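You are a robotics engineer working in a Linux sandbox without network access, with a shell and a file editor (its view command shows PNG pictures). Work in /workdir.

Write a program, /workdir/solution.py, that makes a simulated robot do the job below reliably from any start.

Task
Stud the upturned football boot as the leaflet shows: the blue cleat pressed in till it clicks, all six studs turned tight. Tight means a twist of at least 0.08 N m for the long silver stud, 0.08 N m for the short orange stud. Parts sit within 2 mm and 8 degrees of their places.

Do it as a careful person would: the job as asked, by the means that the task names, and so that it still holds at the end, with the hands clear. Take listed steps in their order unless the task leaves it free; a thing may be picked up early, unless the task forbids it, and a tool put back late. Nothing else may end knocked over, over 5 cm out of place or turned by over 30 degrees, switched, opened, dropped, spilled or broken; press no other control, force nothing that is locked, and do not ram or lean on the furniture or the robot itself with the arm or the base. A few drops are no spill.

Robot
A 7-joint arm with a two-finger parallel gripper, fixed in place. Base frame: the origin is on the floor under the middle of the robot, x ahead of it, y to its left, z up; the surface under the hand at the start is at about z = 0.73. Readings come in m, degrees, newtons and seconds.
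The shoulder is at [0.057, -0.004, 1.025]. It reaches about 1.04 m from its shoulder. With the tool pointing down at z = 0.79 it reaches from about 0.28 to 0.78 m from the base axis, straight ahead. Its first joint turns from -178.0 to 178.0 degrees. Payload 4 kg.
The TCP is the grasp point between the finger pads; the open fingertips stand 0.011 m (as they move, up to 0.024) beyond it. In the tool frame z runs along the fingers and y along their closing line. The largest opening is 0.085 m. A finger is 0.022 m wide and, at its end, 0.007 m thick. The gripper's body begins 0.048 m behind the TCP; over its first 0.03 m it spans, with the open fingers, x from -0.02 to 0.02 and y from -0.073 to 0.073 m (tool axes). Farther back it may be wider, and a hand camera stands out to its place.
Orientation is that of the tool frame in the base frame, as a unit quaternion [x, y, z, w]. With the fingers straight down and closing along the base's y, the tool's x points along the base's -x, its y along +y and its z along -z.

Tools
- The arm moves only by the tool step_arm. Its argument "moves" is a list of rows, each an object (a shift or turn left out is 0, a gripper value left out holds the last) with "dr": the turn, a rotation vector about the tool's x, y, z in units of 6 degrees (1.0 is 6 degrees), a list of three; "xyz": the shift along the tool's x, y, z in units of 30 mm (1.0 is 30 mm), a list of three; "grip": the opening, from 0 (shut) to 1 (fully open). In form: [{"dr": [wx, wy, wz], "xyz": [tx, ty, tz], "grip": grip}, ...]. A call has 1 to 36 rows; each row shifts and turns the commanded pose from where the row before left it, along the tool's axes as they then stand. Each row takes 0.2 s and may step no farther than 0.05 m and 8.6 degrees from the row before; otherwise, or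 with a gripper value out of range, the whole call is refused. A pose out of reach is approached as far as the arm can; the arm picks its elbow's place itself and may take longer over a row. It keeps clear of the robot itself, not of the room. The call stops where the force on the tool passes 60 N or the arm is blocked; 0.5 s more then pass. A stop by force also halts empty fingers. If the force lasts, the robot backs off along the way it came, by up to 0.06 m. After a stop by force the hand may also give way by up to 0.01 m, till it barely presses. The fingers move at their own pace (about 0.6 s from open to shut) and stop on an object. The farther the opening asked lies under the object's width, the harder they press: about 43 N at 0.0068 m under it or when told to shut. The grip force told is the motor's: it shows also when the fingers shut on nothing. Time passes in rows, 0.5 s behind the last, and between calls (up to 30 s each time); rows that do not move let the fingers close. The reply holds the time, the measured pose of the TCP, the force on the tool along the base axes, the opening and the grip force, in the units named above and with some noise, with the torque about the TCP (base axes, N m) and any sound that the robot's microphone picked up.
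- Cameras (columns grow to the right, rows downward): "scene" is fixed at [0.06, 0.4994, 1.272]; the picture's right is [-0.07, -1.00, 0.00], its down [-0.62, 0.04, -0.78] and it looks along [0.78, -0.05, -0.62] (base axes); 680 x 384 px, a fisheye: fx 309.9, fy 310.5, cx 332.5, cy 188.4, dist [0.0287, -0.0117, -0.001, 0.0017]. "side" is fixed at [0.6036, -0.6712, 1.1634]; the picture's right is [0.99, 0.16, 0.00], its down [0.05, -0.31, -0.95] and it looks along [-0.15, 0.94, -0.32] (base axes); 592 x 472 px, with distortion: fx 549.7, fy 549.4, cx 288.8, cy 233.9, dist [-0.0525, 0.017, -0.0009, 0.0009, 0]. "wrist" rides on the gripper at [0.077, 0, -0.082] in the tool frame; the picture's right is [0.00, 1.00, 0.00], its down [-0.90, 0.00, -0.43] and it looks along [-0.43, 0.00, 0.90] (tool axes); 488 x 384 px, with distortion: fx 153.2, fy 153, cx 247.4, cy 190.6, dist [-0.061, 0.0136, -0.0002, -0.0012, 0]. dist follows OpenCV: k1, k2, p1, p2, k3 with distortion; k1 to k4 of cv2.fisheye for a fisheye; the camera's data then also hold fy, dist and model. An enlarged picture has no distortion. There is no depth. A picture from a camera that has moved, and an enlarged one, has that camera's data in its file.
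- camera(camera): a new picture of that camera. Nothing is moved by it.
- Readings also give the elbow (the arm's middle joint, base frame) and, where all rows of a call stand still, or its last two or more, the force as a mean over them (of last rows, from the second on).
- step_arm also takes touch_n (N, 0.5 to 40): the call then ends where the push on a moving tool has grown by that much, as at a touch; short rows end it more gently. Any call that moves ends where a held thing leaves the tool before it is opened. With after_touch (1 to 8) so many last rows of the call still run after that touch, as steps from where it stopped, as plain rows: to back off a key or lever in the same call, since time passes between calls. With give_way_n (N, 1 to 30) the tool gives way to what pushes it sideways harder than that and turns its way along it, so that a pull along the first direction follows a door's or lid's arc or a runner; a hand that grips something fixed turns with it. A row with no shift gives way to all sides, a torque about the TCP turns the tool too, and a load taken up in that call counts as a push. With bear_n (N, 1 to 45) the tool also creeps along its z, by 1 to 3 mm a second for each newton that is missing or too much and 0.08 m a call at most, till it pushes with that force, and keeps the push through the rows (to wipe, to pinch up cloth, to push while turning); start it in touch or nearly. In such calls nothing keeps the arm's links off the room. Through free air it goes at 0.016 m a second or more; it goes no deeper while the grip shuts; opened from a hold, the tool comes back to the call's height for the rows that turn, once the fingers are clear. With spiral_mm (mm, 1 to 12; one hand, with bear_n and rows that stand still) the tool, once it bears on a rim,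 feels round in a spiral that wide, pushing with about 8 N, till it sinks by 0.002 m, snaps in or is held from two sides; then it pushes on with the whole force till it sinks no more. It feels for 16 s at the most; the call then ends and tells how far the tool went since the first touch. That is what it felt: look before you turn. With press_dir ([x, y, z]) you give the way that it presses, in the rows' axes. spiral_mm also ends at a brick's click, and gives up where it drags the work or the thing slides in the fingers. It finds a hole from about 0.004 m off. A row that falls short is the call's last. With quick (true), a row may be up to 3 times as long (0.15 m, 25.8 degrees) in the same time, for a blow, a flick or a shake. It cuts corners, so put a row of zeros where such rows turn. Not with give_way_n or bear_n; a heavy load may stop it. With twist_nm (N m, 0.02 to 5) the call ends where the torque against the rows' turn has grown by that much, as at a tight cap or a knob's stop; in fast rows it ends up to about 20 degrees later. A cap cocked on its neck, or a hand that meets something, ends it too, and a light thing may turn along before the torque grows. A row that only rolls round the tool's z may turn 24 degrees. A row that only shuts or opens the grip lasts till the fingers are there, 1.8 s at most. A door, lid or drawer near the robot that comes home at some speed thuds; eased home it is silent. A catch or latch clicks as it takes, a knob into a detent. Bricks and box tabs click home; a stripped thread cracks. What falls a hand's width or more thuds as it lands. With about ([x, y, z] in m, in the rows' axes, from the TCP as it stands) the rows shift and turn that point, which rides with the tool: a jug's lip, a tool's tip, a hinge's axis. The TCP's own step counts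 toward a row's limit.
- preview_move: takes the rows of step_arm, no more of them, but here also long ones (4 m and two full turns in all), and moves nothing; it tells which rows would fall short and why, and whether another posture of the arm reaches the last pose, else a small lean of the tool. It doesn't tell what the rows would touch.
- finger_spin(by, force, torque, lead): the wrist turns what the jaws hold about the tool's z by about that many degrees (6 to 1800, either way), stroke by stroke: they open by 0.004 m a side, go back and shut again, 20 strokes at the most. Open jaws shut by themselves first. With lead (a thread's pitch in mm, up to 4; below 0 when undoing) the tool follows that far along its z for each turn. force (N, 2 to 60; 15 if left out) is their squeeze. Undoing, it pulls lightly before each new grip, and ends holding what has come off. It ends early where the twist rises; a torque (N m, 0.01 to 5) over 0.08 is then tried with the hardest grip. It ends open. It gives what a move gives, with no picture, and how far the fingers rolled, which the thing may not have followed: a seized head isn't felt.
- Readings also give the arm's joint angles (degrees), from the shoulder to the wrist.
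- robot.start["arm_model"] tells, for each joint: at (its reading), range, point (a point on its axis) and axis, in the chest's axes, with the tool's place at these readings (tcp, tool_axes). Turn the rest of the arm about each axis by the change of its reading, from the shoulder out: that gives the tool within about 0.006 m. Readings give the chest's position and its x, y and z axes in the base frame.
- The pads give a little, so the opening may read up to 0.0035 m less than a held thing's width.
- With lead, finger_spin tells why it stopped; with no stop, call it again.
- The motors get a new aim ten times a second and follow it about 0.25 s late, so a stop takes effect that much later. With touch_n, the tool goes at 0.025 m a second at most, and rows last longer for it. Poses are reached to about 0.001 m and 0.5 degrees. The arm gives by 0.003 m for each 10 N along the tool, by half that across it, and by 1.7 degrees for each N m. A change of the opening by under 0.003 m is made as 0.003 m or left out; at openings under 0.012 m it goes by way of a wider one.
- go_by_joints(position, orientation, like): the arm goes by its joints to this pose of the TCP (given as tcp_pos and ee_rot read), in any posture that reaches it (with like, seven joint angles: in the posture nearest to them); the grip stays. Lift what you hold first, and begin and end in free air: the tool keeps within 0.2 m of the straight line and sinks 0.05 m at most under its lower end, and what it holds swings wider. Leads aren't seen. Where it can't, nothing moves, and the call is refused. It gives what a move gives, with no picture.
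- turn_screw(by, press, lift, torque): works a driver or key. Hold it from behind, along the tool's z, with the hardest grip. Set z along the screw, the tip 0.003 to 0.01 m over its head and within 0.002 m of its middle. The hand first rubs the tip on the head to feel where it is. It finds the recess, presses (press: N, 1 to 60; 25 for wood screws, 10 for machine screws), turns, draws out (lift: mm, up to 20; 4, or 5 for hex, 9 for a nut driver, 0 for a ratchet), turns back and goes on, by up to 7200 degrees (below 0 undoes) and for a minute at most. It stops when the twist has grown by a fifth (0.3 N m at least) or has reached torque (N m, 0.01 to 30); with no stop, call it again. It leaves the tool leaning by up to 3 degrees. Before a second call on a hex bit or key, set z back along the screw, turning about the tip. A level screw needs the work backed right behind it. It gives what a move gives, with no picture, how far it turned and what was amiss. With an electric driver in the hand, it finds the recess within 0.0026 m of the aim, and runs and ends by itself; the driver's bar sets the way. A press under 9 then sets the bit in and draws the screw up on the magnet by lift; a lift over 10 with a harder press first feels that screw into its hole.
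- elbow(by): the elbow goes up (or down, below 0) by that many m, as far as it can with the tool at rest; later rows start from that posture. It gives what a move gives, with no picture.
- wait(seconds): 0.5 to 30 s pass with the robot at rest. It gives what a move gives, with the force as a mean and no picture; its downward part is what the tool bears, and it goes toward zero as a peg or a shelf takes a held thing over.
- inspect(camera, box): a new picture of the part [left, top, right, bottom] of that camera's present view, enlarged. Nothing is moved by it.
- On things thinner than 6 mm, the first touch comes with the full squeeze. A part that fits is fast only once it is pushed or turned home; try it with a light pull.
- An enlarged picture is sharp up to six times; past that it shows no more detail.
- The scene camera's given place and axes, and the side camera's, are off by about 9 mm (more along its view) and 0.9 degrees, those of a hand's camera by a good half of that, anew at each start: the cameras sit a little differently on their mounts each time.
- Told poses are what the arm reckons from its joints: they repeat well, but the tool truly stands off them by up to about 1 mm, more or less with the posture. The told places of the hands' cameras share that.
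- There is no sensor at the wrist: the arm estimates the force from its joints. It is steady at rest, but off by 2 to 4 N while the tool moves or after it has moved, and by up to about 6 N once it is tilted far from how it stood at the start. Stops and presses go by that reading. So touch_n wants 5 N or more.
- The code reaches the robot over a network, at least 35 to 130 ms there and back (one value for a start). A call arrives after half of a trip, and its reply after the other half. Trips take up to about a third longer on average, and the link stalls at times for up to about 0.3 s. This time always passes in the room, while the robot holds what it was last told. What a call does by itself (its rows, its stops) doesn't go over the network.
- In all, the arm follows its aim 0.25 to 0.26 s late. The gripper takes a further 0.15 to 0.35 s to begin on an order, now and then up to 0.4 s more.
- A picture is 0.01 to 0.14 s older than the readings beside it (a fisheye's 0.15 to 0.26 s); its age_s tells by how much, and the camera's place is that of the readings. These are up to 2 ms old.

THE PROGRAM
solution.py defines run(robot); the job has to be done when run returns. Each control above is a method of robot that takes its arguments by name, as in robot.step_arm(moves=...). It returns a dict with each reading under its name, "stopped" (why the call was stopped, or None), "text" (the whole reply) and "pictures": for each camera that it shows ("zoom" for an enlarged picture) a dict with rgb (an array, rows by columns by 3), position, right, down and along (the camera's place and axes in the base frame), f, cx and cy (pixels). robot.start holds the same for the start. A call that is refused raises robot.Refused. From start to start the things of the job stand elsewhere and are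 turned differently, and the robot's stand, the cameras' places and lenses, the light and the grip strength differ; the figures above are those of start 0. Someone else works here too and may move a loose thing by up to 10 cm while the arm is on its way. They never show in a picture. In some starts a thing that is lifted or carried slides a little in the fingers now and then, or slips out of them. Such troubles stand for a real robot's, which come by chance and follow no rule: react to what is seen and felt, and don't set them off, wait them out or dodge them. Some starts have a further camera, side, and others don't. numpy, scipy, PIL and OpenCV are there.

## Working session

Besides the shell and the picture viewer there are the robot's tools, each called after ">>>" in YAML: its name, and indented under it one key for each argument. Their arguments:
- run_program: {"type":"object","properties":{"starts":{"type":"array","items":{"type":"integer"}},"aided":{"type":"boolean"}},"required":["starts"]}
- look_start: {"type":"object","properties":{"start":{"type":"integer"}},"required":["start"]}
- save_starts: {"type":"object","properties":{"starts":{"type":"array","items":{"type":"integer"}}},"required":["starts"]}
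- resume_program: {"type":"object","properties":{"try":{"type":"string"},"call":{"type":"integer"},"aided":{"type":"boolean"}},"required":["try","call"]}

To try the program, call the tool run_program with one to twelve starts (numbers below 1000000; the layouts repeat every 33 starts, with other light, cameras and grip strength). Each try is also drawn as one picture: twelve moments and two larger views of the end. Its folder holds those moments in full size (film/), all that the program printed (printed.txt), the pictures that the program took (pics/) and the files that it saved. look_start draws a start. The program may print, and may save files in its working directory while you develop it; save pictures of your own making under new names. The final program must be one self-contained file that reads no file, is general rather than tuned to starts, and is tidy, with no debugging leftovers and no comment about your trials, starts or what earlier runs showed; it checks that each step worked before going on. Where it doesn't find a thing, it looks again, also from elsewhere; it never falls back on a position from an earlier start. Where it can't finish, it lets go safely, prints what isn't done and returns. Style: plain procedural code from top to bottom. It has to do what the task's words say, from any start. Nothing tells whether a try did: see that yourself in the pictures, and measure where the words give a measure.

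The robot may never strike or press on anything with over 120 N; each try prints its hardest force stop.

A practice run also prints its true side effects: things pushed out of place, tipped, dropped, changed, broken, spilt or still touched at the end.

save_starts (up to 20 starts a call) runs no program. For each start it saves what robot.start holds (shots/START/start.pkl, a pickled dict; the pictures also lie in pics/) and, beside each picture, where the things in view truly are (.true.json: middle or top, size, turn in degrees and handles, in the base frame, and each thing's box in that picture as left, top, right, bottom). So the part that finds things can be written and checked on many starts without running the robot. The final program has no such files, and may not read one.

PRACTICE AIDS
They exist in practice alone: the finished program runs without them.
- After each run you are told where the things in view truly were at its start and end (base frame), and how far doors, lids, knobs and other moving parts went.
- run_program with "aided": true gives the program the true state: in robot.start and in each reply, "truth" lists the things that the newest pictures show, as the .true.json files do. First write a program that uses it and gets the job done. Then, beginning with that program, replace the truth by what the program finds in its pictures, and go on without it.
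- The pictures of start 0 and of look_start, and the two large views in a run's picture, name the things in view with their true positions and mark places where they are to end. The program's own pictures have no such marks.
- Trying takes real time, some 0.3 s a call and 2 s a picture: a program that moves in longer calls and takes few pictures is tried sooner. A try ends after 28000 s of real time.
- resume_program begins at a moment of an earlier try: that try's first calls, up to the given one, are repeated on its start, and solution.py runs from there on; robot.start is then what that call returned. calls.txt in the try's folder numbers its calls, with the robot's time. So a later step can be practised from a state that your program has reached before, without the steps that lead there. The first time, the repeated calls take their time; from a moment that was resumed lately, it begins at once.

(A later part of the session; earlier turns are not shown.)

```bash
cd /workdir; cat src/d_fit.py src/e_find.py
```

```text
# ---------------------------------------------------------------- the parts' shapes and their poses in a picture

def lathed(profile, corners=20):
    return np.array([turn(Z, 360 * k / corners) @ [r, 0, z] for r, z in profile for k in range(corners)]) * MM


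def mirrored(corners):
    return np.array([np.multiply(corner, (x, y, 1)) for corner in corners for x in (-1, 1) for y in (-1, 1)]) * MM


@lru_cache
def shape(kind):
    """A part as convex solids, with its edges cut into short bits.

    The origin is the middle of the face that seats on the sole; the thread or tang points along -z.
    """
    if kind == CLEAT:
        post = lathed([(1.35, 0), (2.73, 0.57), (3.3, 1.95), (3.3, 10), (2.73, 11.38), (1.35, 11.95)], 16)
        solids = [mirrored([(7.05, 1.65, 0), (7.05, 1.65, -5), (5.9, 0.7, -7)]),
                  (mirrored([(6.82, 2.52, 0)])[:, None] + post).reshape(-1, 3)]
    else:
        solids = [lathed([(2.35, 0), (2.35, -5.4), (1.8, -6)]), lathed([(9.24, 0), (9.24, 8.6)], 6), lathed(DOMES[kind])]
    hulls, bits = [ConvexHull(solid) for solid in solids], []
    for hull in hulls:
        for (face, corner), other in np.ndenumerate(hull.neighbors):
            normals = hull.equations[[face, other], :3]
            if face < other and normals[0] @ normals[1] < 0.9999:
                a, b = hull.points[np.delete(hull.simplices[face], corner)]
                count = int(np.linalg.norm(b - a) / 0.0015) + 1
                bits += [[a + (b - a) * (k + 0.5) / count, (b - a) / count, *normals] for k in range(count)]
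    solids = [hull.points[hull.vertices] for hull in hulls]
    corners = np.vstack(solids)
    return SimpleNamespace(solids=solids, corners=corners, middle=(corners.min(0) + corners.max(0)) / 2,
                           bits=np.array(bits), planes=[np.unique(hull.equations.round(6), axis=0) for hull in hulls])


def middle(part):
    return outward(part.pose, shape(part.kind).middle)


def resting(kind, rotation, place, level):
    """The pose of a part that lies on a level with its middle over a place."""
    origin = place - rotation @ shape(kind).middle
    return pose(rotation, np.r_[origin[:2], level - (shape(kind).corners @ rotation[2]).min()])


def behind(planes, points, camera):
    """Which points a convex solid hides from the camera."""
    height, rate = points @ planes[:, :3].T + planes[:, 3] + 0.0001, (camera - points) @ planes[:, :3].T + 1e-12
    crossing = -height / rate
    return np.where(rate < 0, crossing, 0).max(1, initial=0) < np.where(rate > 0, crossing, 1).min(1, initial=1)


def hidden(boxes, points, camera):
    result = np.zeros(len(points), bool)
    for frame, half, _ in boxes:
        planes = np.c_[np.r_[np.eye(3), -np.eye(3)], -np.r_[half, half]]
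        result |= behind(planes, inward(frame, points), inward(frame, camera))
    return result


def fingers(view):
    y = view.width / 2 / MM + 0.7
    return [block(view.hand, (-11.5, 11.5), ys, (-70, 0.5)) for ys in ((y, y + 15), (-y - 15, -y))]


def is_sunk(points):
    return gaps(points, S.boxes[1:5]) < -0.0005


def visible_edges(view, kind, frame):
    """Middles and spans of the bits of a part's outline and creases that the camera sees."""
    camera = eye(view)[:3, 3]
    points, spans, first, second = shape(kind).bits.transpose(1, 0, 2)
    sight = inward(frame, camera) - points
    facing = [(normals * sight).sum(1) > 0 for normals in (first, second)]
    shown = (facing[0] != facing[1]) | (facing[0] & ((first * second).sum(1) < 0.75))
    points, spans = points[shown], spans[shown]
    shown = ~hidden(fingers(view), outward(frame, points), camera) & ~is_sunk(outward(frame, points))
    for planes in shape(kind).planes:
        shown &= ~behind(planes, points, inward(frame, camera))
    return outward(frame, points[shown]), spans[shown] @ frame[:3, :3].T


def edge_field(view, near, spread):
    """The picture's edges as doubled directions, faint and strong ones alike, smeared over a spread in m."""
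    scale = view.f / np.linalg.norm(near - eye(view)[:3, 3])
    fine = max(0.8, 0.0002 * scale)
    smooth = np.log(cv2.GaussianBlur(view.rgb, None, fine) + 12) * fine * 2.5 / 8
    across, down = cv2.Sobel(smooth, -1, 1, 0), cv2.Sobel(smooth, -1, 0, 1)
    field = np.dstack([(down ** 2 - across ** 2).sum(2), -2 * (across * down).sum(2)])
    field /= 2 * (cv2.GaussianBlur((across ** 2 + down ** 2).sum(2), None, 3 * fine) + 0.0015)[..., None]
    return cv2.GaussianBlur(field, None, max(0.3, spread * scale))


def edge_match(view, field, kind, frame, shifts):
    """How well a part's edges fall on those in the picture, for each of some shifts."""
    points, spans = visible_edges(view, kind, frame)
    if len(points) < 10:
        return np.zeros(len(shifts))
    pixels = project(view, points)
    steps = (project(view, points + spans) - pixels) @ [1, 1j]
    outline = cv2.arcLength(cv2.convexHull(pixels.astype(np.float32)), True)
    doubled = steps ** 2 / (np.abs(steps) + 1e-9) / np.sqrt(np.abs(steps).sum() * outline)
    seen = sample(field, project(view, points + shifts[:, None]), cv2.BORDER_CONSTANT)
    return (seen * np.c_[doubled.real, doubled.imag]).sum((1, 2))


def blue_patch(view, near):
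    """A picture of half the size: 1 where it is blue round a point, -1 where it shows wood or something pale."""
    red, _, blue = np.log(cv2.pyrDown(view.rgb) + 12).transpose(2, 0, 1)
    reach = 0.025 * view.f / np.linalg.norm(near - eye(view)[:3, 3])
    close = np.linalg.norm(2 * np.indices(red.shape)[::-1].transpose(1, 2, 0) - project(view, near), axis=2) < reach
    limit = np.where(red > np.log(100), 0.3, -0.05)
    return (np.clip((blue - red - 0.35) / 0.2, 0, 1) * close - np.clip((limit - blue + red) / 0.15, 0, 1)).astype(np.float32)


def patch_mismatch(view, patch, kind, frame, shifts):
    """The blue outside a part's silhouette and the ground inside it, as a share of its area, for each of some shifts."""
    solids = [outward(frame, solid) for solid in shape(kind).solids]
    if is_sunk(solids[0].mean(0)[None])[0]:
        solids = solids[1:]
    outlines = [project(view, solid) / 2 for solid in solids]
    corner = np.vstack(outlines).min(0) - 2
    size = np.minimum(np.ptp(np.vstack(outlines), axis=0) + 5, 300).astype(int)
    fine = np.zeros(4 * size[::-1], np.float32)
    for outline in outlines:
        cv2.fillConvexPoly(fine, cv2.convexHull((4 * (outline - corner) + 2).astype(np.int32)), 1)
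    mask = cv2.resize(fine, tuple(size), interpolation=cv2.INTER_AREA)
    covered = cv2.filter2D(patch, -1, mask, anchor=(0, 0), borderType=cv2.BORDER_CONSTANT)
    centre = outward(frame, shape(kind).middle)
    corners = corner + (project(view, centre + shifts) - project(view, centre)) / 2
    return (np.maximum(patch, 0).sum() - sample(covered, corners[None], cv2.BORDER_CONSTANT)[0]) / mask.sum()


def spaced(directions, reach, step):
    ticks = np.arange(-int(reach / step), int(reach / step) + 1) * step
    return np.array(list(product(ticks, repeat=len(directions)))) @ np.array(directions)


def turned_about(frame, pivot, axis, degrees):
    rotation = turn(axis, degrees)
    return pose(rotation, pivot - rotation @ pivot) @ frame


def fit_pose(view, kind, guesses, directions, reach, axis=None):
    """The best pose near any guess, shifted along directions and turned about an axis, and how well it fits."""
    def best(frame):
        scores = edge_match(view, field, kind, frame, shifts)
        if kind == CLEAT:
            scores += 0.4 - 3 * patch_mismatch(view, patch, kind, frame, shifts)
        return shifted(frame, shifts[scores.argmax()]), scores.max()

    near = outward(guesses[0], shape(kind).middle)
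    patch, field, shifts = blue_patch(view, near), edge_field(view, near, 0.0005), spaced(directions, reach, 0.0007)
    fits = [best(guess) for guess in guesses]
    for keep, step in ((10, 0.0004), (5, 0.0002), (3, 0.0001)):
        field, shifts = edge_field(view, near, step / 2), spaced(directions, 2.1 * step, step)
        turns = [(Z, 0)] if axis is None else [(axis, k * step / 0.00014) for k in range(-2, 3)]
        fits = [max((best(turned_about(frame, outward(frame, shape(kind).middle), *by)) for by in turns),
                    key=lambda fit: fit[1]) for frame, _ in sorted(fits, key=lambda fit: -fit[1])[:keep]]
    return max(fits, key=lambda fit: fit[1])

# ---------------------------------------------------------------- finding the loose parts

def watch(point, distance, liked=80):
    """Brings the camera to where it sees a point, at about a distance and a heading; tells whether it could."""
    goals, boxes = [], obstacles()
    for heading, pitch, farther in product(range(-90, 270, 30), (15, 0, 30, -15, 45, 60), (0, 0.05, 0.1)):
        goal = viewpoint(point, bearing(S.rack[:3, 0]) + heading, pitch, distance + farther, 20)
        goals.append((abs(pitch - 15) + 300 * farther + 0.1 * abs(heading - liked) + 10 * variation(), goal))
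    for goal in cheapest(goals):
        if (hand_room(goal, S.width, boxes) > 0.01 and not hidden(S.boxes, point[None], (goal @ S.mount)[:3, 3])[0]
                and travel(goal)):
            rest()
            return True
    return False


def odd_spots(view, centre, least):
    """Places on a level where something of a part's size stands out from its ground, the clearest first."""
    places = centre + spaced([X, Y], 0.2005, MM).reshape(401, 401, 3)
    pixels = project(view, places)
    flat = sample(cv2.GaussianBlur(view.rgb, None, 1), pixels)
    contrast = np.log((flat + 12) / (cv2.medianBlur(flat.astype(np.uint8), 41) + 12.0))
    oddness = np.minimum(np.hypot((contrast[..., 0] - contrast[..., 2]) / 0.3, contrast.mean(2) / 0.7), 1) ** 2
    oddness = cv2.GaussianBlur(oddness * in_picture(view, pixels), None, 5)
    peaks = (oddness == cv2.dilate(oddness, np.ones((13, 13)))) & (oddness > least) & in_picture(view, pixels, 10)
    return places[peaks][np.argsort(-oddness[peaks])]


def kind_at(view, place):
    red, green, blue = np.log(sample(view.rgb, project(view, place + spaced([X, Y], 0.006, 0.0005))[None])[0].T + 12)
    if np.percentile(blue - red, 70) > 0.5:
        return CLEAT
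    return ORANGE if np.percentile(red - green, 70) > 0.37 else SILVER


def fit_standing(view, kind, seats):
    """The best fit of a part that stands upright on one of some seats, which are poses."""
    guesses = [seat @ pose(turn(Z, yaw)) for seat in seats for yaw in range(0, 10 if kind == CLEAT else 60, 10)]
    return fit_pose(view, kind, guesses, [X, Y], 0.0015, Z)


def identify(view, spot, kind):
    """The loose part of a kind that a picture shows in the direction of a spot, or None."""
    pixel, places = project(view, spot), []
    for frame, half, _ in supports():
        level = frame[2, 3] + half[2]
        place = on_level(view, pixel, level + 0.008)
        if (np.abs(inward(frame, place)[:2]) < half[:2] + 0.003).all() and gaps([place], S.boxes)[0] > -0.004:
            places.append((place, level))
    holes = np.vstack([rack_holes(kind), outward(S.rack, RACK_SLOT + spaced([X], 0.0055 * (kind != CLEAT), 0.0025))])
    fits = [fit_standing(view, kind, [pose(S.rack[:3, :3], hole)]) for hole in holes
            if np.linalg.norm(on_level(view, pixel, hole[2] + 0.008)[:2] - hole[:2]) < 0.012]
    usual = [rest for rest in RESTS[kind] if rest[0] > 0 or not fits]
    propped = [(tilt, roll, 360) for tilt in range(15, 180, 15) for roll in (90, 0)]
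    for rests in [usual] + [propped] * (S.setbacks > 1 and kind_at(view, spot) == kind):
        guesses = [resting(kind, turn(Z, yaw) @ turn(Y, tilt) @ turn(Z, roll), place, level)
                   for place, level in places for tilt, roll, period in rests for yaw in range(0, period, 10)]
        if guesses:
            frame, score = fit_pose(view, kind, guesses, [X, Y], 0.008, Z)
            if gaps(outward(frame, shape(kind).corners), S.boxes[1:3]).min() > -0.003:
                fits.append((frame, score))
        frame, score = max(fits, key=lambda fit: fit[1], default=(None, 0))
        if score > GOOD_FIT:
            return SimpleNamespace(kind=kind, pose=frame, score=score)
    return None


def rack_holes(kind):
    return outward(S.rack, [RACK_SLOT] if kind == CLEAT else RACK_HOLES[[4, 3, 5, 2, 1, 0]])


def survey(wanted):
    """Finds the loose parts. Looks harder and farther afield while none of the wanted kind is seen."""
    near = [(0, 0.03, -0.008), (-0.14, 0.03, -0.008), (0.16, 0.03, -0.008)]
    far = [(0.03, 0.158, 0.127), (0.08, 0.115, 0), (0.2, 0.18, -0.008), (-0.145, 0.18, -0.008), (0, 0.24, -0.008),
           (-0.3, -0.04, -0.008), (0.35, -0.02, -0.008), (-0.48, -0.04, -0.008)]
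    found = []
    grip(0.025)
    for number, station in enumerate(near + near + far):
        thorough, centre = number >= len(near), outward(S.rack, station)
        is_seen = any(part.kind == wanted and part.score > GOOD_FIT for part in found)
        if is_seen and (thorough or len(found + S.fitted) >= len(JOBS)):
            break
        if not watch(centre + 0.01 * Z, *((0.22, 0) if thorough else (0.27, 80))):
            continue
        if number == 0:
            find_leaflet()
        overview = look(centre, 2.3)
        spots = odd_spots(overview, centre, 0.35 if thorough else 0.58)
        screens = S.boxes[3:] + fingers(overview)
        for spot in spots[~hidden(screens, spots + 0.004 * Z, eye(overview)[:3, 3])][:14]:
            if gaps([spot], supports())[0] < 0.015 and is_new(spot, found, 0.013):
                view = look(spot)
                part = identify(view, spot, kind_at(view, spot))
                if part is not None and is_new(middle(part), found, 0.009):
                    part.score -= 0.2 * sum(np.linalg.norm(middle(part) - place) < 0.008 for place in S.not_there)
                    found.append(part)
    S.parts = []
    for part in sorted(found, key=lambda part: -part.score):
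        if [other.kind for other in S.parts + S.fitted].count(part.kind) < [kind for kind, _ in JOBS].count(part.kind):
            S.parts.append(part)


def is_new(place, found, distance):
    return all(np.linalg.norm(middle(part) - place) > distance for part in found + S.fitted)
```

```bash
cd /workdir; cat src/f_plan.py
```

```text
# ---------------------------------------------------------------- planning

def variation():
    """A random extra cost that grows with the setbacks, so that a failed choice is not simply repeated."""
    return S.chance.random() * min(max(S.setbacks - 1, 0), 3)


def cheapest(options):
    return [option for _, option in sorted(options, key=lambda pair: pair[0])]


def way_out(hand):
    """The way, for each m of rise, by which the fingers leave a part: up and back, or aslant where that is barred."""
    straight = unit(unit(Z - hand[2, 1] * hand[:3, 1]) - hand[:3, 2])
    ways = [turn(hand[:3, 1], slant) @ straight for slant in (0, 20, -20, 40, -40)]
    ways = [way / way[2] for way in ways if way[2] > 0.45]
    return next((way for way in ways if hand_room(shifted(hand, RISE * way), 0.028, S.boxes) > 0.004), ways[0])


def backed_off(hand, rise=RISE):
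    return shifted(hand, rise * way_out(hand))


def can_reach(hand, opening, boxes):
    """Whether the hand has room at a pose and on its way there, and the arm can follow."""
    if hand_room(hand, opening, boxes) < 0.0005:
        return False
    way = way_out(hand)
    if any(hand_room(shifted(hand, rise * way), opening, boxes) < room
           for rise, room in ((RISE, 0.0035), (0.008, 0.0005), (0.02, 0.001))):
        return False
    joints = posture(shifted(hand, RISE * way))
    return joints is not None and solve_joints(hand, joints) is not None


def opening_for(part, hand):
    return np.ptp(outward(part.pose, shape(part.kind).corners) @ hand[:3, 1]) + 0.007


def is_upright(part):
    return angle(part.pose[:3, 2], Z) < 10


def top_hold(roll, lean):
    """The hand's pose, in a part's frame, that holds it from above with the fingers just clear of its seat."""
    rotation = pointing(roll, lean)
    return pose(rotation, (min(lean / 3, 2 + lean / 7) * turn(Z, roll) @ X + (2 + 11 * rotation[2, 0]) * Z) * MM)


def top_grasp(part, work):
    """The hand's pose that takes an upright part by two flat sides, or None."""
    boxes, options = obstacles(part), []
    for roll in (work.heading, work.heading + 180) if part.kind == CLEAT else range(0, 360, 60):
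        hand = part.pose @ top_hold(roll, work.lean)
        options.append((abs(wrapped(heading_of(hand) - bearing(S.boot[:3, 0]) - work.heading)), hand))
    return next((hand for hand in cheapest(options) if can_reach(hand, opening_for(part, hand), boxes)), None)


def can_set(place, held, opening, boxes):
    """Whether the hand can bring a part, as it holds it, down into an upright place."""
    low, high = (shifted(place, height * Z) @ np.linalg.inv(held) for height in (0.004, 0.026))
    return (hand_room(low, opening - 0.006, boxes) > 0 and can_reach(low, opening + 0.004, boxes)
            and hand_room(high, opening, boxes) > 0.003 and posture(high) is not None)


def rack_place(kind, held, opening, boxes):
    """A free pose in the rack that a held part can be brought to, and then taken from above; or None."""
    unturned = heading_of(np.linalg.inv(held))
    yaws = (0, 180) if kind == CLEAT else np.array([75, 90, 60, 105, 120, 45, 135, 20, 0]) - unturned
    for hole, yaw in product(rack_holes(kind), yaws):
        place = pose(S.rack[:3, :3] @ turn(Z, yaw), hole)
        if gaps([hole + 0.014 * Z], boxes)[0] > 0.011 and can_set(place, held, opening, boxes) and any(
                can_reach(pose(S.rack[:3, :3] @ pointing(heading), hole + 0.003 * Z), 0.03, boxes) for heading in (0, 180)):
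            return place
    return None


def slot_place(kind, held, opening, boxes):
    """The pose in the sole's slot that a held cleat can be brought to, or None."""
    places = [S.boot @ pose(turn(Z, yaw), SOLE_SLOT) for yaw in (0, 180) if kind == CLEAT]
    return next((place for place in places if can_set(place, held, opening, boxes)), None)


def side_hold(roll, lean, depth, higher=0):
    """The hand's pose, in a part's frame, that holds it from the side and leaves its thread or tang free."""
    rotation = pointing(roll, lean)
    aside = 11 + higher + (depth * np.cos(np.radians(lean)) - 5) / np.sin(np.radians(lean))
    return pose(rotation, (4.3 * Z + rotation @ [aside, 0, depth]) * MM)


def side_grasp(part, boxes):
    """The hand's pose that takes a lying part so that it can be stood up in the rack, or else in the sole; or None."""
    if part.kind == CLEAT:
        holds = product(range(0, 360, 90), (82, 90, 60), (6, 4, 3, 1.8), (0, 3.5))
    else:
        holds = product(range(0, 360, 30), (82, 90, 74, 60, 45), (6, 5, 4, 3), [0])
    options, grown = [], [(frame, half + 0.0012, rounding) for frame, half, rounding in boxes]
    for roll, lean, depth, higher in holds:
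        hand = part.pose @ side_hold(roll, lean, depth, higher)
        if hand[2, 2] < -0.7 and hand_room(hand, opening_for(part, hand), boxes) > 0:
            options.append((0.1 * abs(lean - 80) - depth + higher + 5 * abs(hand[2, 1]) + variation(), hand))
    for place_for, hand in product((rack_place, slot_place), cheapest(options)):
        opening, held = opening_for(part, hand), np.linalg.inv(hand) @ part.pose
        if can_reach(hand, opening, boxes) and place_for(part.kind, held, opening, grown) is not None:
            return hand
    return None


def loose_grasps(part):
    """All poses of the hand that pinch a part well enough to lay it elsewhere, the surest first."""
    corners, options = outward(part.pose, shape(part.kind).corners), []
    tilt = angle(part.pose[:3, 2], Z)
    first = bearing(part.pose[:3, 2 if 10 < tilt < 170 else 0])
    for yaw, lean, pitch in product(range(0, 360, 10), (0, -6, 6, -12, 12, -20, 20, -30, 30), range(-40, 65, 8)):
        rotation = pointing(first + yaw) @ turn(X, lean) @ turn(Y, pitch)
        local = corners @ rotation
        contacts = np.array([local[np.abs(local[:, 1] - side) < 0.0005].mean(0)
                             for side in (local[:, 1].min(), local[:, 1].max())])
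        skew = np.linalg.norm((contacts[1] - contacts[0])[[0, 2]]) / np.ptp(local[:, 1])
        points, wanted = hand_shape(opening_for(part, pose(rotation)))
        lowest = (points @ rotation[2] - wanted).min()
        for aside in (0, -0.004, 0.004, -0.0075, 0.0075):
            centre = rotation @ (contacts.mean(0) + aside * X)
            deepest = min(0.007, (centre[2] + lowest - corners[:, 2].min() - 0.001) / -rotation[2, 2])
            for depth in np.arange(deepest, 0.002, -0.0025) if skew < 0.25 else []:
                cost = 12 * skew + abs(lean) / 15 + abs(pitch) / 30 + 200 * abs(aside) - 400 * min(depth, 0.005)
                options.append((cost + variation(), pose(rotation, centre + depth * rotation[:, 2])))
    return cheapest(options)


def free_spots(part, boxes):
    """Places on the bench with room round them, best those a little behind the rack."""
    places = outward(S.rack, lattice((-130, 220), (-6, 84), (-8, -8), 5))
    room = np.minimum(gaps(places, boxes[1:]), 0.026)
    merit = room - 0.01 * np.linalg.norm(places - middle(part), axis=1) - 0.1 * np.abs(inward(S.rack, places)[:, 1] - 0.04)
    spots = []
    for index in np.argsort(-merit):
        if room[index] > 0.02 and all(np.linalg.norm(places[index] - spot) > 0.033 for spot in spots):
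            spots.append(places[index])
    return spots[:12]


def relaying(part):
    """The hand's poses that take a part and lay it down in a handier way, or None.

    Best is a place from which it can be stood up next; else one where it lies on its side; else any with room.
    """
    boxes, level, axis = obstacles(part), S.rack[2, 3] - RACK_HEIGHT, part.pose[:3, 2]
    places = list(product(free_spots(part, boxes), bearing(S.rack[:3, 0]) + np.array([-80, -100, -65, -115, -45, 0, 45, 90, 135, 180])))
    tilt, roll, _ = RESTS[part.kind][0]

    @lru_cache
    def is_handy(index):
        spot, direction = places[index]
        poses = [resting(part.kind, turn(Z, direction + off) @ turn(Y, tilt) @ turn(Z, roll), spot + aside * S.rack[:3, 1], level)
                 for off, aside in ((0, 0), (-6, -0.0015), (6, -0.0015), (0, 0.0015))]
        return all(side_grasp(SimpleNamespace(kind=part.kind, pose=lying), boxes) is not None for lying in poses)

    grasps = []
    for hand in loose_grasps(part):
        if len(grasps) < 14 and all(np.abs(hand - other).max() > 0.2 for other in grasps) and can_reach(
                hand, opening_for(part, hand), boxes):
            grasps.append(hand)
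    options = []
    for (rank, hand), (index, (spot, direction)) in product(enumerate(grasps), enumerate(places)):
        for tipping in (0, -30, 30, -45, 45, 75, 90) if abs(axis[2]) > 0.3 and abs(hand[2, 1]) < 0.1 else (0,):
            tipped = turn(hand[:3, 1], tipping) @ part.pose[:3, :3]
            slope = abs(tipped[2, 2])
            if tipping == 0 or slope < 0.3:
                lying = resting(part.kind, turn(Z, direction - bearing(tipped[:, 2])) @ tipped, spot, level)
                cost = rank + 0.02 * index + 3 * slope + 30 * (slope > 0.3) + variation()
                move = (hand, lying @ np.linalg.inv(part.pose) @ hand)
                options += [(cost, (move, index)), (cost + 8, (move, None))]
    for (hand, put), index in cheapest(options):
        if can_reach(shifted(put, 0.004 * Z), opening_for(part, hand) + 0.008, boxes) and (index is None or is_handy(index)):
            return hand, put
    return None


def raking_pose(part, rotation, way, height):
    """The hand's pose that has the fingertips, at a height over the part's ground, just behind it along a way."""
    corners, points = outward(part.pose, shape(part.kind).corners), hand_shape(RAKE_OPENING)[0] @ rotation.T
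    lowest = points[points[:, 2] < points[:, 2].min() + 0.003]
    hand = pose(rotation, np.r_[(middle(part) - lowest.mean(0))[:2], corners[:, 2].min() + height - points[:, 2].min()])
    while hand_room(hand, RAKE_OPENING, [box_round(part)]) < 0.001:
        hand = shifted(hand, -0.002 * unit(way))
    return hand


def raking(part):
    """The hand's poses from and to which the nearly shut fingers push a part out of a tight place, or None."""
    boxes, corners, options = obstacles(part), outward(part.pose, shape(part.kind).corners), []
    for direction, length in product(range(0, 360, 15), (0.025, 0.04, 0.06)):
        way = length * turn(Z, direction) @ X
        before, after = (np.minimum(gaps(place + np.outer([0, 0.11], Z), boxes[1:]), [0.025, 0.08]).sum()
                         for place in (middle(part), middle(part) + way))
        if (after > before + 0.008 and inward(S.rack, middle(part) + way)[1] > -0.03
                and all(gaps(corners + share * way + 0.002 * Z, boxes).min() > 0 for share in np.linspace(0.2, 1, 5))):
            options += [(-1000 * after + 100 * length + pitch / 10 + 1000 * height + 5 * variation(),
                         (pointing(direction + heading, pitch), way, height))
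                        for heading, pitch, height in product((180, 165, 195, 0, 90, 270), range(0, 61, 10), (0.003, 0.0115))
                        if height < np.ptp(corners[:, 2]) - 0.003]
    for rotation, way, height in cheapest(options):
        hand = raking_pose(part, rotation, way, height)
        if all(can_reach(shifted(hand, share * way), RAKE_OPENING, boxes) for share in (0, 1.1, 0.3, 0.7)):
            return hand, shifted(hand, 1.1 * way)
    return None


def plan_work(kind, target):
    """How the hand is to stand over a place on the sole: its heading, its lean and the stroke it has room for; or None.

    The hand leans where the place is too far away, or the wall too near, for it to stand upright.
    """
    boxes, options = S.boxes[len(supports()):], []
    for lean in (0, 10, 15, 20, 25, 30, 35):
        merits = {}
        for heading in range(0, 360, 10):
            hand = pose(S.boot[:3, :3], target) @ top_hold(heading, lean)
            stretch = np.linalg.norm(outward(backed_off(hand, 0.025), -S.arm.hand_length * Z) - S.arm.shoulder)
            roll = wrapped(heading_of(hand) - bearing(target - S.arm.shoulder))
            merits[heading] = min(hand_room(hand, 0.025, boxes) / 0.007 - 0.15, (0.72 - stretch) / 0.025, (158 - abs(roll)) / 15, 1)
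        for heading, stroke in product(range(0, 360, 90), [0]) if kind == CLEAT else product(merits, (120, 60)):
            merit = min(merits[(heading - rolled) % 360] for rolled in range(0, stroke + 1, 10))
            if merit > 0 and (lean == 0 or stroke < 120):
                options.append((lean - 25 * merit - stroke / 12 + abs(wrapped(heading - stroke / 2)) / 30,
                                SimpleNamespace(heading=heading, lean=lean, stroke=stroke, seat=target, turned=None)))
    for work in cheapest(options):
        if all(posture(pose(S.boot[:3, :3], target) @ top_hold(work.heading - rolled, work.lean)) is not None
               for rolled in (0, work.stroke)):
            return work
    return None
```

```bash
cd /workdir; cat src/g_do.py
```

```text
# ---------------------------------------------------------------- handling a part

def expect_held():
    expect(S.width > 0.007, f"the {S.held.kind} slipped out of the fingers")


def come_down(hand):
    """Brings the open fingers down on either side of a part."""
    settle(backed_off(hand, 0.02), 0.0007)
    slide(hand, 0.003, touch_n=15)
    expect(S.hand[2, 3] < hand[2, 3] + 0.0025, "the fingers met something on their way down")


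def come_to(part, hand, opening):
    """Brings the fingers down at a part, after a last close look. Tells False if it lies otherwise than was thought."""
    grip(opening)
    expect(travel(backed_off(hand)), f"there is no way to the {part.kind}")
    rest()
    view = look(middle(part))
    seen = identify(view, middle(part), part.kind)
    if seen is None:
        S.not_there.append(middle(part))
        raise RuntimeError(f"the {part.kind} is not where it was seen")
    frame, score = fit_pose(view, part.kind, [part.pose], [X, Y], 0.002, Z)
    if seen.score > score + 0.1:
        part.pose = seen.pose
        return False
    come_down(frame @ np.linalg.inv(part.pose) @ hand)
    part.pose = frame
    return True


def pick(part):
    """Takes the part that is between the fingers, and lifts it."""
    grip(0)
    expect(S.width > 0.007, f"the fingers missed the {part.kind}")
    S.parts = [other for other in S.parts if other is not part]
    S.held = SimpleNamespace(kind=part.kind, pose=np.linalg.inv(S.hand) @ part.pose)
    slide(backed_off(S.aim), 0.006)
    expect_held()


def rake(part, first, last):
    grip(RAKE_OPENING)
    expect(travel(backed_off(first)), f"there is no way to the {part.kind}")
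    come_down(first)
    slide(last, 0.004, touch_n=15)
    slide(backed_off(S.aim), 0.006)


def shift_leaflet():
    """Slides the leaflet a little off the boot, once at most; tells whether that has made room."""
    if S.leaflet is None or S.leaflet_shifted:
        return False
    before, away = S.leaflet, -S.leaflet[:3, 0]
    hands = [pose(S.rack[:3, :3] @ pointing(heading, pitch), outward(before, [0.026, 0.012, height]))
             for height, heading, pitch in product((0.05, 0.08, 0.03), (90, 75, 105), (30, 40, 50))]
    hand = next((hand for hand in hands if can_reach(hand, RAKE_OPENING, obstacles())), None)
    grip(RAKE_OPENING)
    if hand is None or not travel(backed_off(hand)):
        return False
    S.leaflet_shifted = True
    come_down(hand)
    slide(shifted(hand, 0.04 * away), 0.003, touch_n=15)
    slide(hand)
    slide(backed_off(hand))
    watch(outward(S.rack, [0, 0.07, 0]), 0.36)
    find_leaflet()
    return S.leaflet is not before


def fit_held(view, guess, tilts):
    """The best pose of the held part near a guess, and its fit. A clear shift is taken to be a slide downward."""
    waist, closing = outward(guess, WAIST), view.hand[:3, 1]
    across, down = unit(np.cross(closing, waist - eye(view)[:3, 3])), unit(closing[2] * closing - Z)
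    guesses = [turned_about(guess, waist, closing, tilt) for tilt in tilts]
    for way in (across, down):
        frame, score = fit_pose(view, S.held.kind, guesses, [way, closing / 8], 0.008, closing if len(tilts) > 1 else None)
        if (outward(frame, WAIST) - waist) @ across * (across @ down) < 0.0004:
            break
    return frame, score


def measure_held():
    """Measures how the part sits between the fingers, where it may have shifted or swivelled."""
    kind, before = S.held.kind, S.held.pose
    rest()
    expect_held()
    sides = [before[:3, :3] @ turn(Z, roll) @ Y for roll in range(0, 360, 90 if kind == CLEAT else 30)]
    corners = shape(kind).corners @ before[:3, :3].T
    side = min(sides, key=lambda side: angle(side, Y) + 50 * abs(np.ptp(corners @ side) - S.width) / MM)
    waist = outward(before, WAIST)
    guess = S.hand @ shifted(turned_about(before, waist, unit(np.cross(side, Y)), angle(side, Y)), -waist * Y)
    view = look(outward(guess, WAIST))
    frame, score = fit_held(view, guess, [0])
    other, better = fit_held(view, guess, range(-36, 37, 6))
    swivel = angle(frame[:3, 2], other[:3, 2])
    DEBUG_HELD(view, before, np.linalg.inv(S.hand) @ guess, frame, score, other, better)
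    expect(max(score, better) > GOOD_FIT, f"the {kind} sits askew in the fingers")
    least_swivel, least_gain = (8, 0.25) if kind == CLEAT else (3.5, 0)
    if swivel > least_swivel and better > score + least_gain + 0.003 * swivel:
        frame = other
    S.held.pose = np.linalg.inv(S.hand) @ frame
    S.held.pose[1, 3] = 0


def holding_at(place, height=0.0):
    """The hand's pose that has the held part by a height over a place."""
    return shifted(place, height * Z) @ np.linalg.inv(S.held.pose)


def held_height(place):
    """How high the end of the held part's thread or tang is over a place."""
    return (S.hand @ S.held.pose)[2, 3] + shape(S.held.kind).corners[:, 2].min() - place[2, 3]


def let_go():
    grip(S.width + 0.009)
    S.held = None
    slide(backed_off(S.hand), 0.005)


def find_again(part):
    """Looks how a part lies that the hand has just left."""
    rest()
    seen = identify(look(middle(part)), middle(part), part.kind)
    expect(seen is not None, f"the {part.kind} did not stay where it was put")
    S.parts.insert(0, seen)


def lay_down(put):
    expect(travel(backed_off(put)), "there is no way to the free place")
    slide(backed_off(put, 0.007), 0.005, touch_n=15)
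    slide(backed_off(put, -0.001), 0.001, touch_n=12)
    expect_held()
    part = SimpleNamespace(kind=S.held.kind, pose=S.hand @ S.held.pose)
    let_go()
    find_again(part)


def touch_down(place):
    """Lowers the held part gently on a place; tells how high its end stays."""
    settle(holding_at(place, 0.003 - shape(S.held.kind).corners[:, 2].min()))
    slide(shifted(S.aim, -0.007 * Z), 0.001)
    expect_held()
    return held_height(place)


def feel_in(place):
    """Sets the held part's thread or tang well into a plain hole."""
    for _ in range(3):
        expect(hand_room(holding_at(place, 0.004), S.width, obstacles()) > -0.001,
               f"the {S.held.kind} has slid too far in the fingers")
        if touch_down(place) < -0.002:
            slide(holding_at(place, -0.0005), 0.001)
        if held_height(place) > -0.003:
            note(S.robot.step_arm(moves=[{}] * 3, bear_n=8, spiral_mm=4, press_dir=(-S.hand[2, :3]).tolist()))
            S.aim = S.hand
        if held_height(place) < -0.002:
            return
        slide(shifted(S.aim, 0.02 * Z), 0.004)
        measure_held()
    raise RuntimeError(f"the {S.held.kind} did not go into its hole")


def stand_in_rack():
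    """Stands the held part up in the rack. Tells False for a cleat that has to go straight to the sole."""
    measure_held()
    place = rack_place(S.held.kind, S.held.pose, S.width + 0.005, obstacles())
    if place is None:
        expect(S.held.kind == CLEAT, f"the {S.held.kind} cannot be stood up as it sits in the fingers")
        return False
    expect(travel(holding_at(place, 0.026)), "there is no way to the rack")
    measure_held()
    feel_in(place)
    part = SimpleNamespace(kind=S.held.kind, pose=place)
    let_go()
    find_again(part)
    return True


def next_move(parts, work):
    """What to do next to get one of some parts: a deed, the part for it, and the hand's first and last pose; or None."""
    for part in sorted(parts, key=lambda part: not is_upright(part)):
        hand = top_grasp(part, work) if is_upright(part) else side_grasp(part, obstacles(part))
        if hand is not None:
            return "take", part, hand, None
    neighbours = [other for other in S.parts if other.kind != parts[0].kind
                  and any(np.linalg.norm(middle(other) - middle(part)) < 0.08 for part in parts)]
    for group, (deed, plan) in product((parts, neighbours), (("relay", relaying), ("rake", raking))):
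        for part in group:
            poses = plan(part)
            if poses is not None:
                return (deed, part, *poses)
    return None


def fetch(kind, work):
    """Gets a part of a kind into the fingers so that it can be set into the sole."""
    survey(kind)
    for _ in range(8):
        parts = [part for part in S.parts if part.kind == kind]
        expect(parts, f"no loose {kind} was found")
        move = next_move(parts, work) or shift_leaflet() and next_move(parts, work)
        expect(move, f"the hand cannot get at a {kind}")
        deed, part, first, last = move
        if deed == "rake":
            rake(part, first, last)
            survey(kind)
        elif come_to(part, first, opening_for(part, first)):
            pick(part)
            if deed == "relay":
                lay_down(last)
            elif is_upright(part) or not stand_in_rack():
                return
    raise RuntimeError(f"no {kind} could be stood up")


# ---------------------------------------------------------------- fitting

def withdrawn(hand, rise):
    return hand @ pose(place=rise / hand[2, 2] * Z)


def come_over_slot():
    """Carries the held cleat over its slot, and measures both again from there; tells the cleat's place."""
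    place = slot_place(CLEAT, S.held.pose, S.width + 0.005, obstacles())
    expect(place is not None, "the cleat cannot be set in as it sits in the fingers")
    expect(travel(holding_at(place, 0.026)), "there is no way to the boot")
    measure_held()
    view = look(place[:3, 3], 3)
    seen = [(hole_near(view, socket, SOCKET_RADIUS), socket) for socket in outward(S.boot, SOCKETS[2:])]
    misses = [hole - socket for hole, socket in seen if hole is not None]
    P("sole misses", (np.reshape(misses, (-1, 3))[:, :2] / MM).round(2).tolist())
    return shifted(place, np.median(misses, axis=0)) if misses else place


def come_over_socket(work):
    """Carries the held stud over its socket, and measures both again from there; tells the stud's place."""
    def upright(seat):
        return pose(S.boot[:3, :3] @ turn(Z, work.heading - heading_of(np.linalg.inv(S.held.pose))), seat)

    expect(travel(withdrawn(holding_at(upright(work.seat)), 0.028)), "there is no way to the boot")
    measure_held()
    expect(hand_room(holding_at(upright(work.seat), 0.004), S.width, obstacles()) > 0,
           f"the {S.held.kind} has slid too far in the fingers")
    socket = hole_near(look(work.seat), work.seat, SOCKET_RADIUS)
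    expect(socket is not None, "the socket is not seen to be free")
    P("sole miss", (socket - work.seat) / MM)
    return upright(socket)


def find_mouth(place):
    """Sets the held stud's thread into a socket's mouth, where it stands lower than on the sole beside it."""
    beside = 0.009 * unit((S.boot[:3, 3] - place[:3, 3]) @ S.boot[:3, 1] * S.boot[:3, 1])
    around = [[radius * turn(Z, first + third) @ X for third in (0, 120, 240)]
              for radius, firsts in ((0.0012, (0, 60)), (0.0024, (30, 90, 0, 60))) for first in firsts]
    for offsets in [[0 * X], [0 * X]] + around:
        lower = touch_down(shifted(place, beside))
        S.held.pose = S.held.pose @ pose(place=-lower * Z)
        for offset in offsets if lower > -0.002 else []:
            slide(shifted(S.aim, 0.008 * Z))
            if touch_down(shifted(place, offset)) < -0.00045:
                return
        slide(shifted(S.aim, 0.008 * Z))
    raise RuntimeError(f"the {S.held.kind} did not find its socket")


def roll(axis, hold, first, last):
    """Turns the hand, whose pose is given from a point, about the upright through that point."""
    angles = np.linspace(first, last, int(np.ceil(abs(last - first) / (20 if hold[2, 2] < -0.999 else 7))) + 1)[1:]
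    reply = follow([pose(turn(Z, degrees), axis) @ hold for degrees in angles], quick=True)
    expect(not reply["stopped"], f"the hand was stopped while turning: {reply['stopped']}")


def set_in(work):
    """Sets the held part into its place on the sole, starts a stud's thread, and lets go."""
    S.clicked = False
    if S.held.kind == CLEAT:
        place = come_over_slot()
        feel_in(place)
        work.seat = place[:3, 3]
    else:
        place = come_over_socket(work)
        find_mouth(place)
        work.seat = np.r_[(S.hand @ S.held.pose)[:2, 3], place[2, 3]]
        roll(work.seat - 0.003 * Z, shifted(S.hand, -work.seat), 0, -work.stroke)
    work.turned = work.stroke
    let_go()


def standing_part(kind, work):
    """The part that is seen standing in its place on the sole, or None."""
    over = pose(S.boot[:3, :3], work.seat) @ top_hold(work.heading - work.stroke / 2, work.lean)
    expect(travel(withdrawn(over, 0.035)), "there is no way to the boot")
    rest()
    spot = work.seat + 0.008 * Z
    view = look(spot)
    frame, score = fit_standing(view, kind, [pose(S.boot[:3, :3], work.seat + high * Z) for high in (0, 0.0025, 0.005)])
    P("standing %.2f" % score, (frame[:3, 3] - work.seat) / MM, round(bearing(frame[:3, 0]) % 60), true_near(spot))
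    if score < GOOD_FIT + 0.15:
        fallen = identify(view, spot, kind)
        if fallen is not None and fallen.score > score:
            return None
    is_there = score > GOOD_FIT or kind == kind_at(view, spot) == CLEAT
    return SimpleNamespace(kind=kind, pose=pose(frame[:3, :3], work.seat)) if is_there else None


def press_cleat(work):
    """Presses the cleat, which stands in its slot, with the shut fingers till it clicks."""
    cleat = standing_part(CLEAT, work)
    expect(cleat is not None, "the cleat did not stay in its slot")
    grip(0)
    home = pose(S.boot[:3, :3] @ pointing(work.heading, work.lean), work.seat + 0.012 * Z)
    home = home @ pose(place=0.011 * (work.lean > 0) * X)
    settle(shifted(home, 0.011 * Z))
    slide(home, 0.002)
    for _ in range(18):
        reply = slide(shifted(S.aim, -0.0025 * Z), 0.001)
        P("press", reply["wrist_force"], (S.hand - home)[:3, 3] / MM)
        if S.clicked or reply["stopped"] or reply["wrist_force"][2] > 50:
            break
    proud = S.hand[2, 3] - home[2, 3]
    slide(shifted(home, 0.025 * Z), 0.005)
    expect(proud < (0.002 if S.clicked else 0.0005), "the cleat did not click in")
    return cleat


def centred(axis):
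    """A point of a gripped stud's axis, corrected by where the stud holds the hand."""
    closing = unit(S.hand[:3, 1] * (X + Y))
    return axis + closing * (closing @ (S.hand[:3, 3] - axis))


def run_down(stud, work):
    """Turns a stud, stroke by stroke, till its corners pry the fingers open; tells how far it went."""
    def hold():
        return shifted(top_hold(heading, work.lean), max(0, 0.003 - THREAD_PITCH * work.turned / 360) * Z)

    heading, before = bearing(S.boot[:3, 0]) + work.heading, work.turned
    first = -((heading - bearing(stud.pose[:3, 0]) + 10) % 60) + 10
    grip(0.025)
    come_down(pose(turn(Z, first), work.seat) @ hold())
    while work.turned < THREAD_TURN[1]:
        if np.linalg.norm((S.hand - S.aim)[:2, 3]) > 0.0007:
            settle(S.aim)
        expect(grip(LIGHT_GRIP)["width"] > 0.015, f"the fingers lost the {stud.kind}")
        work.seat = centred(work.seat)
        angles = np.linspace(first, -work.stroke, int(np.ceil((first + work.stroke) / 20)) + 1)
        for start, end in zip(angles, angles[1:]):
            roll(work.seat - (0.002 if work.turned < 480 else 0.0004) * Z, hold(), start, end)
            work.turned += start - end
            DEBUG_TURN(work.turned, work.seat, 0.016)
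            if S.width > 0.017:
                let_go()
                return work.turned - before
        work.seat, first = centred(work.seat), 0
        grip(0.025)
        roll(work.seat, hold(), -work.stroke, 0)
    grip(0)
    S.held = SimpleNamespace(kind=stud.kind, pose=np.linalg.inv(S.hand) @ shifted(stud.pose, 0.005 * Z))
    raise RuntimeError(f"the thread of the {stud.kind} did not take")


def screw_stud(kind, work):
    """Turns a stud that stands in its socket till it is tight, and then tries it with a fresh grip."""
    for _ in range(4):
        stud = standing_part(kind, work)
        expect(stud is not None, f"the {kind} did not stay in its socket")
        if run_down(stud, work) <= 40:
            expect(work.turned > THREAD_TURN[0], f"the {kind} jams above its seat")
            return stud
    raise RuntimeError(f"the {kind} does not stay tight")


# ---------------------------------------------------------------- the job

def recover():
    """Gets the hand clear after a setback, and lays down what it still holds."""
    rest()
    if S.held is None or S.width < 0.007:
        S.held = None
        grip(min(S.width + 0.008, 0.026))
    boxes = obstacles()
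    ways = [backed_off(S.hand, 0.03), shifted(S.hand, 0.03 * Z), shifted(S.hand, -0.03 * S.hand[:3, 2])]
    slide(max(ways, key=lambda way: hand_room(way, S.width, boxes)), 0.006)
    if S.held is not None:
        part = SimpleNamespace(kind=S.held.kind, pose=S.hand @ S.held.pose)
        for spot, heading in product(free_spots(part, boxes), (-70, -100, -45, 0, 45)):
            put = pose(S.rack[:3, :3] @ pointing(heading), spot - 0.005 * Z)
            if can_reach(put, 0.035, boxes) and travel(backed_off(put)):
                slide(put, 0.0015, touch_n=12)
                let_go()
                break
    S.held = None
    grip(0.026)


def fit_part(kind, target):
    """Fits one part to its place on the boot, over again after setbacks; tells whether that was done."""
    seat = outward(S.boot, target)
    work = plan_work(kind, seat) or shift_leaflet() and plan_work(kind, seat)
    expect(work, f"there is no room for the hand over the place of the {kind}")
    for S.setbacks in range(ATTEMPTS):
        try:
            if S.setbacks:
                recover()
            if work.turned is None or standing_part(kind, work) is None:
                work.turned, work.seat = None, seat
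                fetch(kind, work)
                set_in(work)
            S.fitted.append(press_cleat(work) if kind == CLEAT else screw_stud(kind, work))
            return True
        except (RuntimeError, S.robot.Refused) as trouble:
            print(f"Setback: {trouble}.")
    return False


def run(robot):
    set_up(robot)
    try:
        measure_bench()
        if not all(fit_part(kind, target) for kind, target in JOBS):
            recover()
        watch(outward(S.rack, [0, 0.07, 0.05]), 0.36)
    except (RuntimeError, robot.Refused) as trouble:
        print(f"Stopped: {trouble}.")
    left = [kind for kind, _ in JOBS[len(S.fitted):]]
    print(f"Not done, still to be fitted: {', '.join(left)}." if left else "The cleat is in and all six studs are tight.")
```

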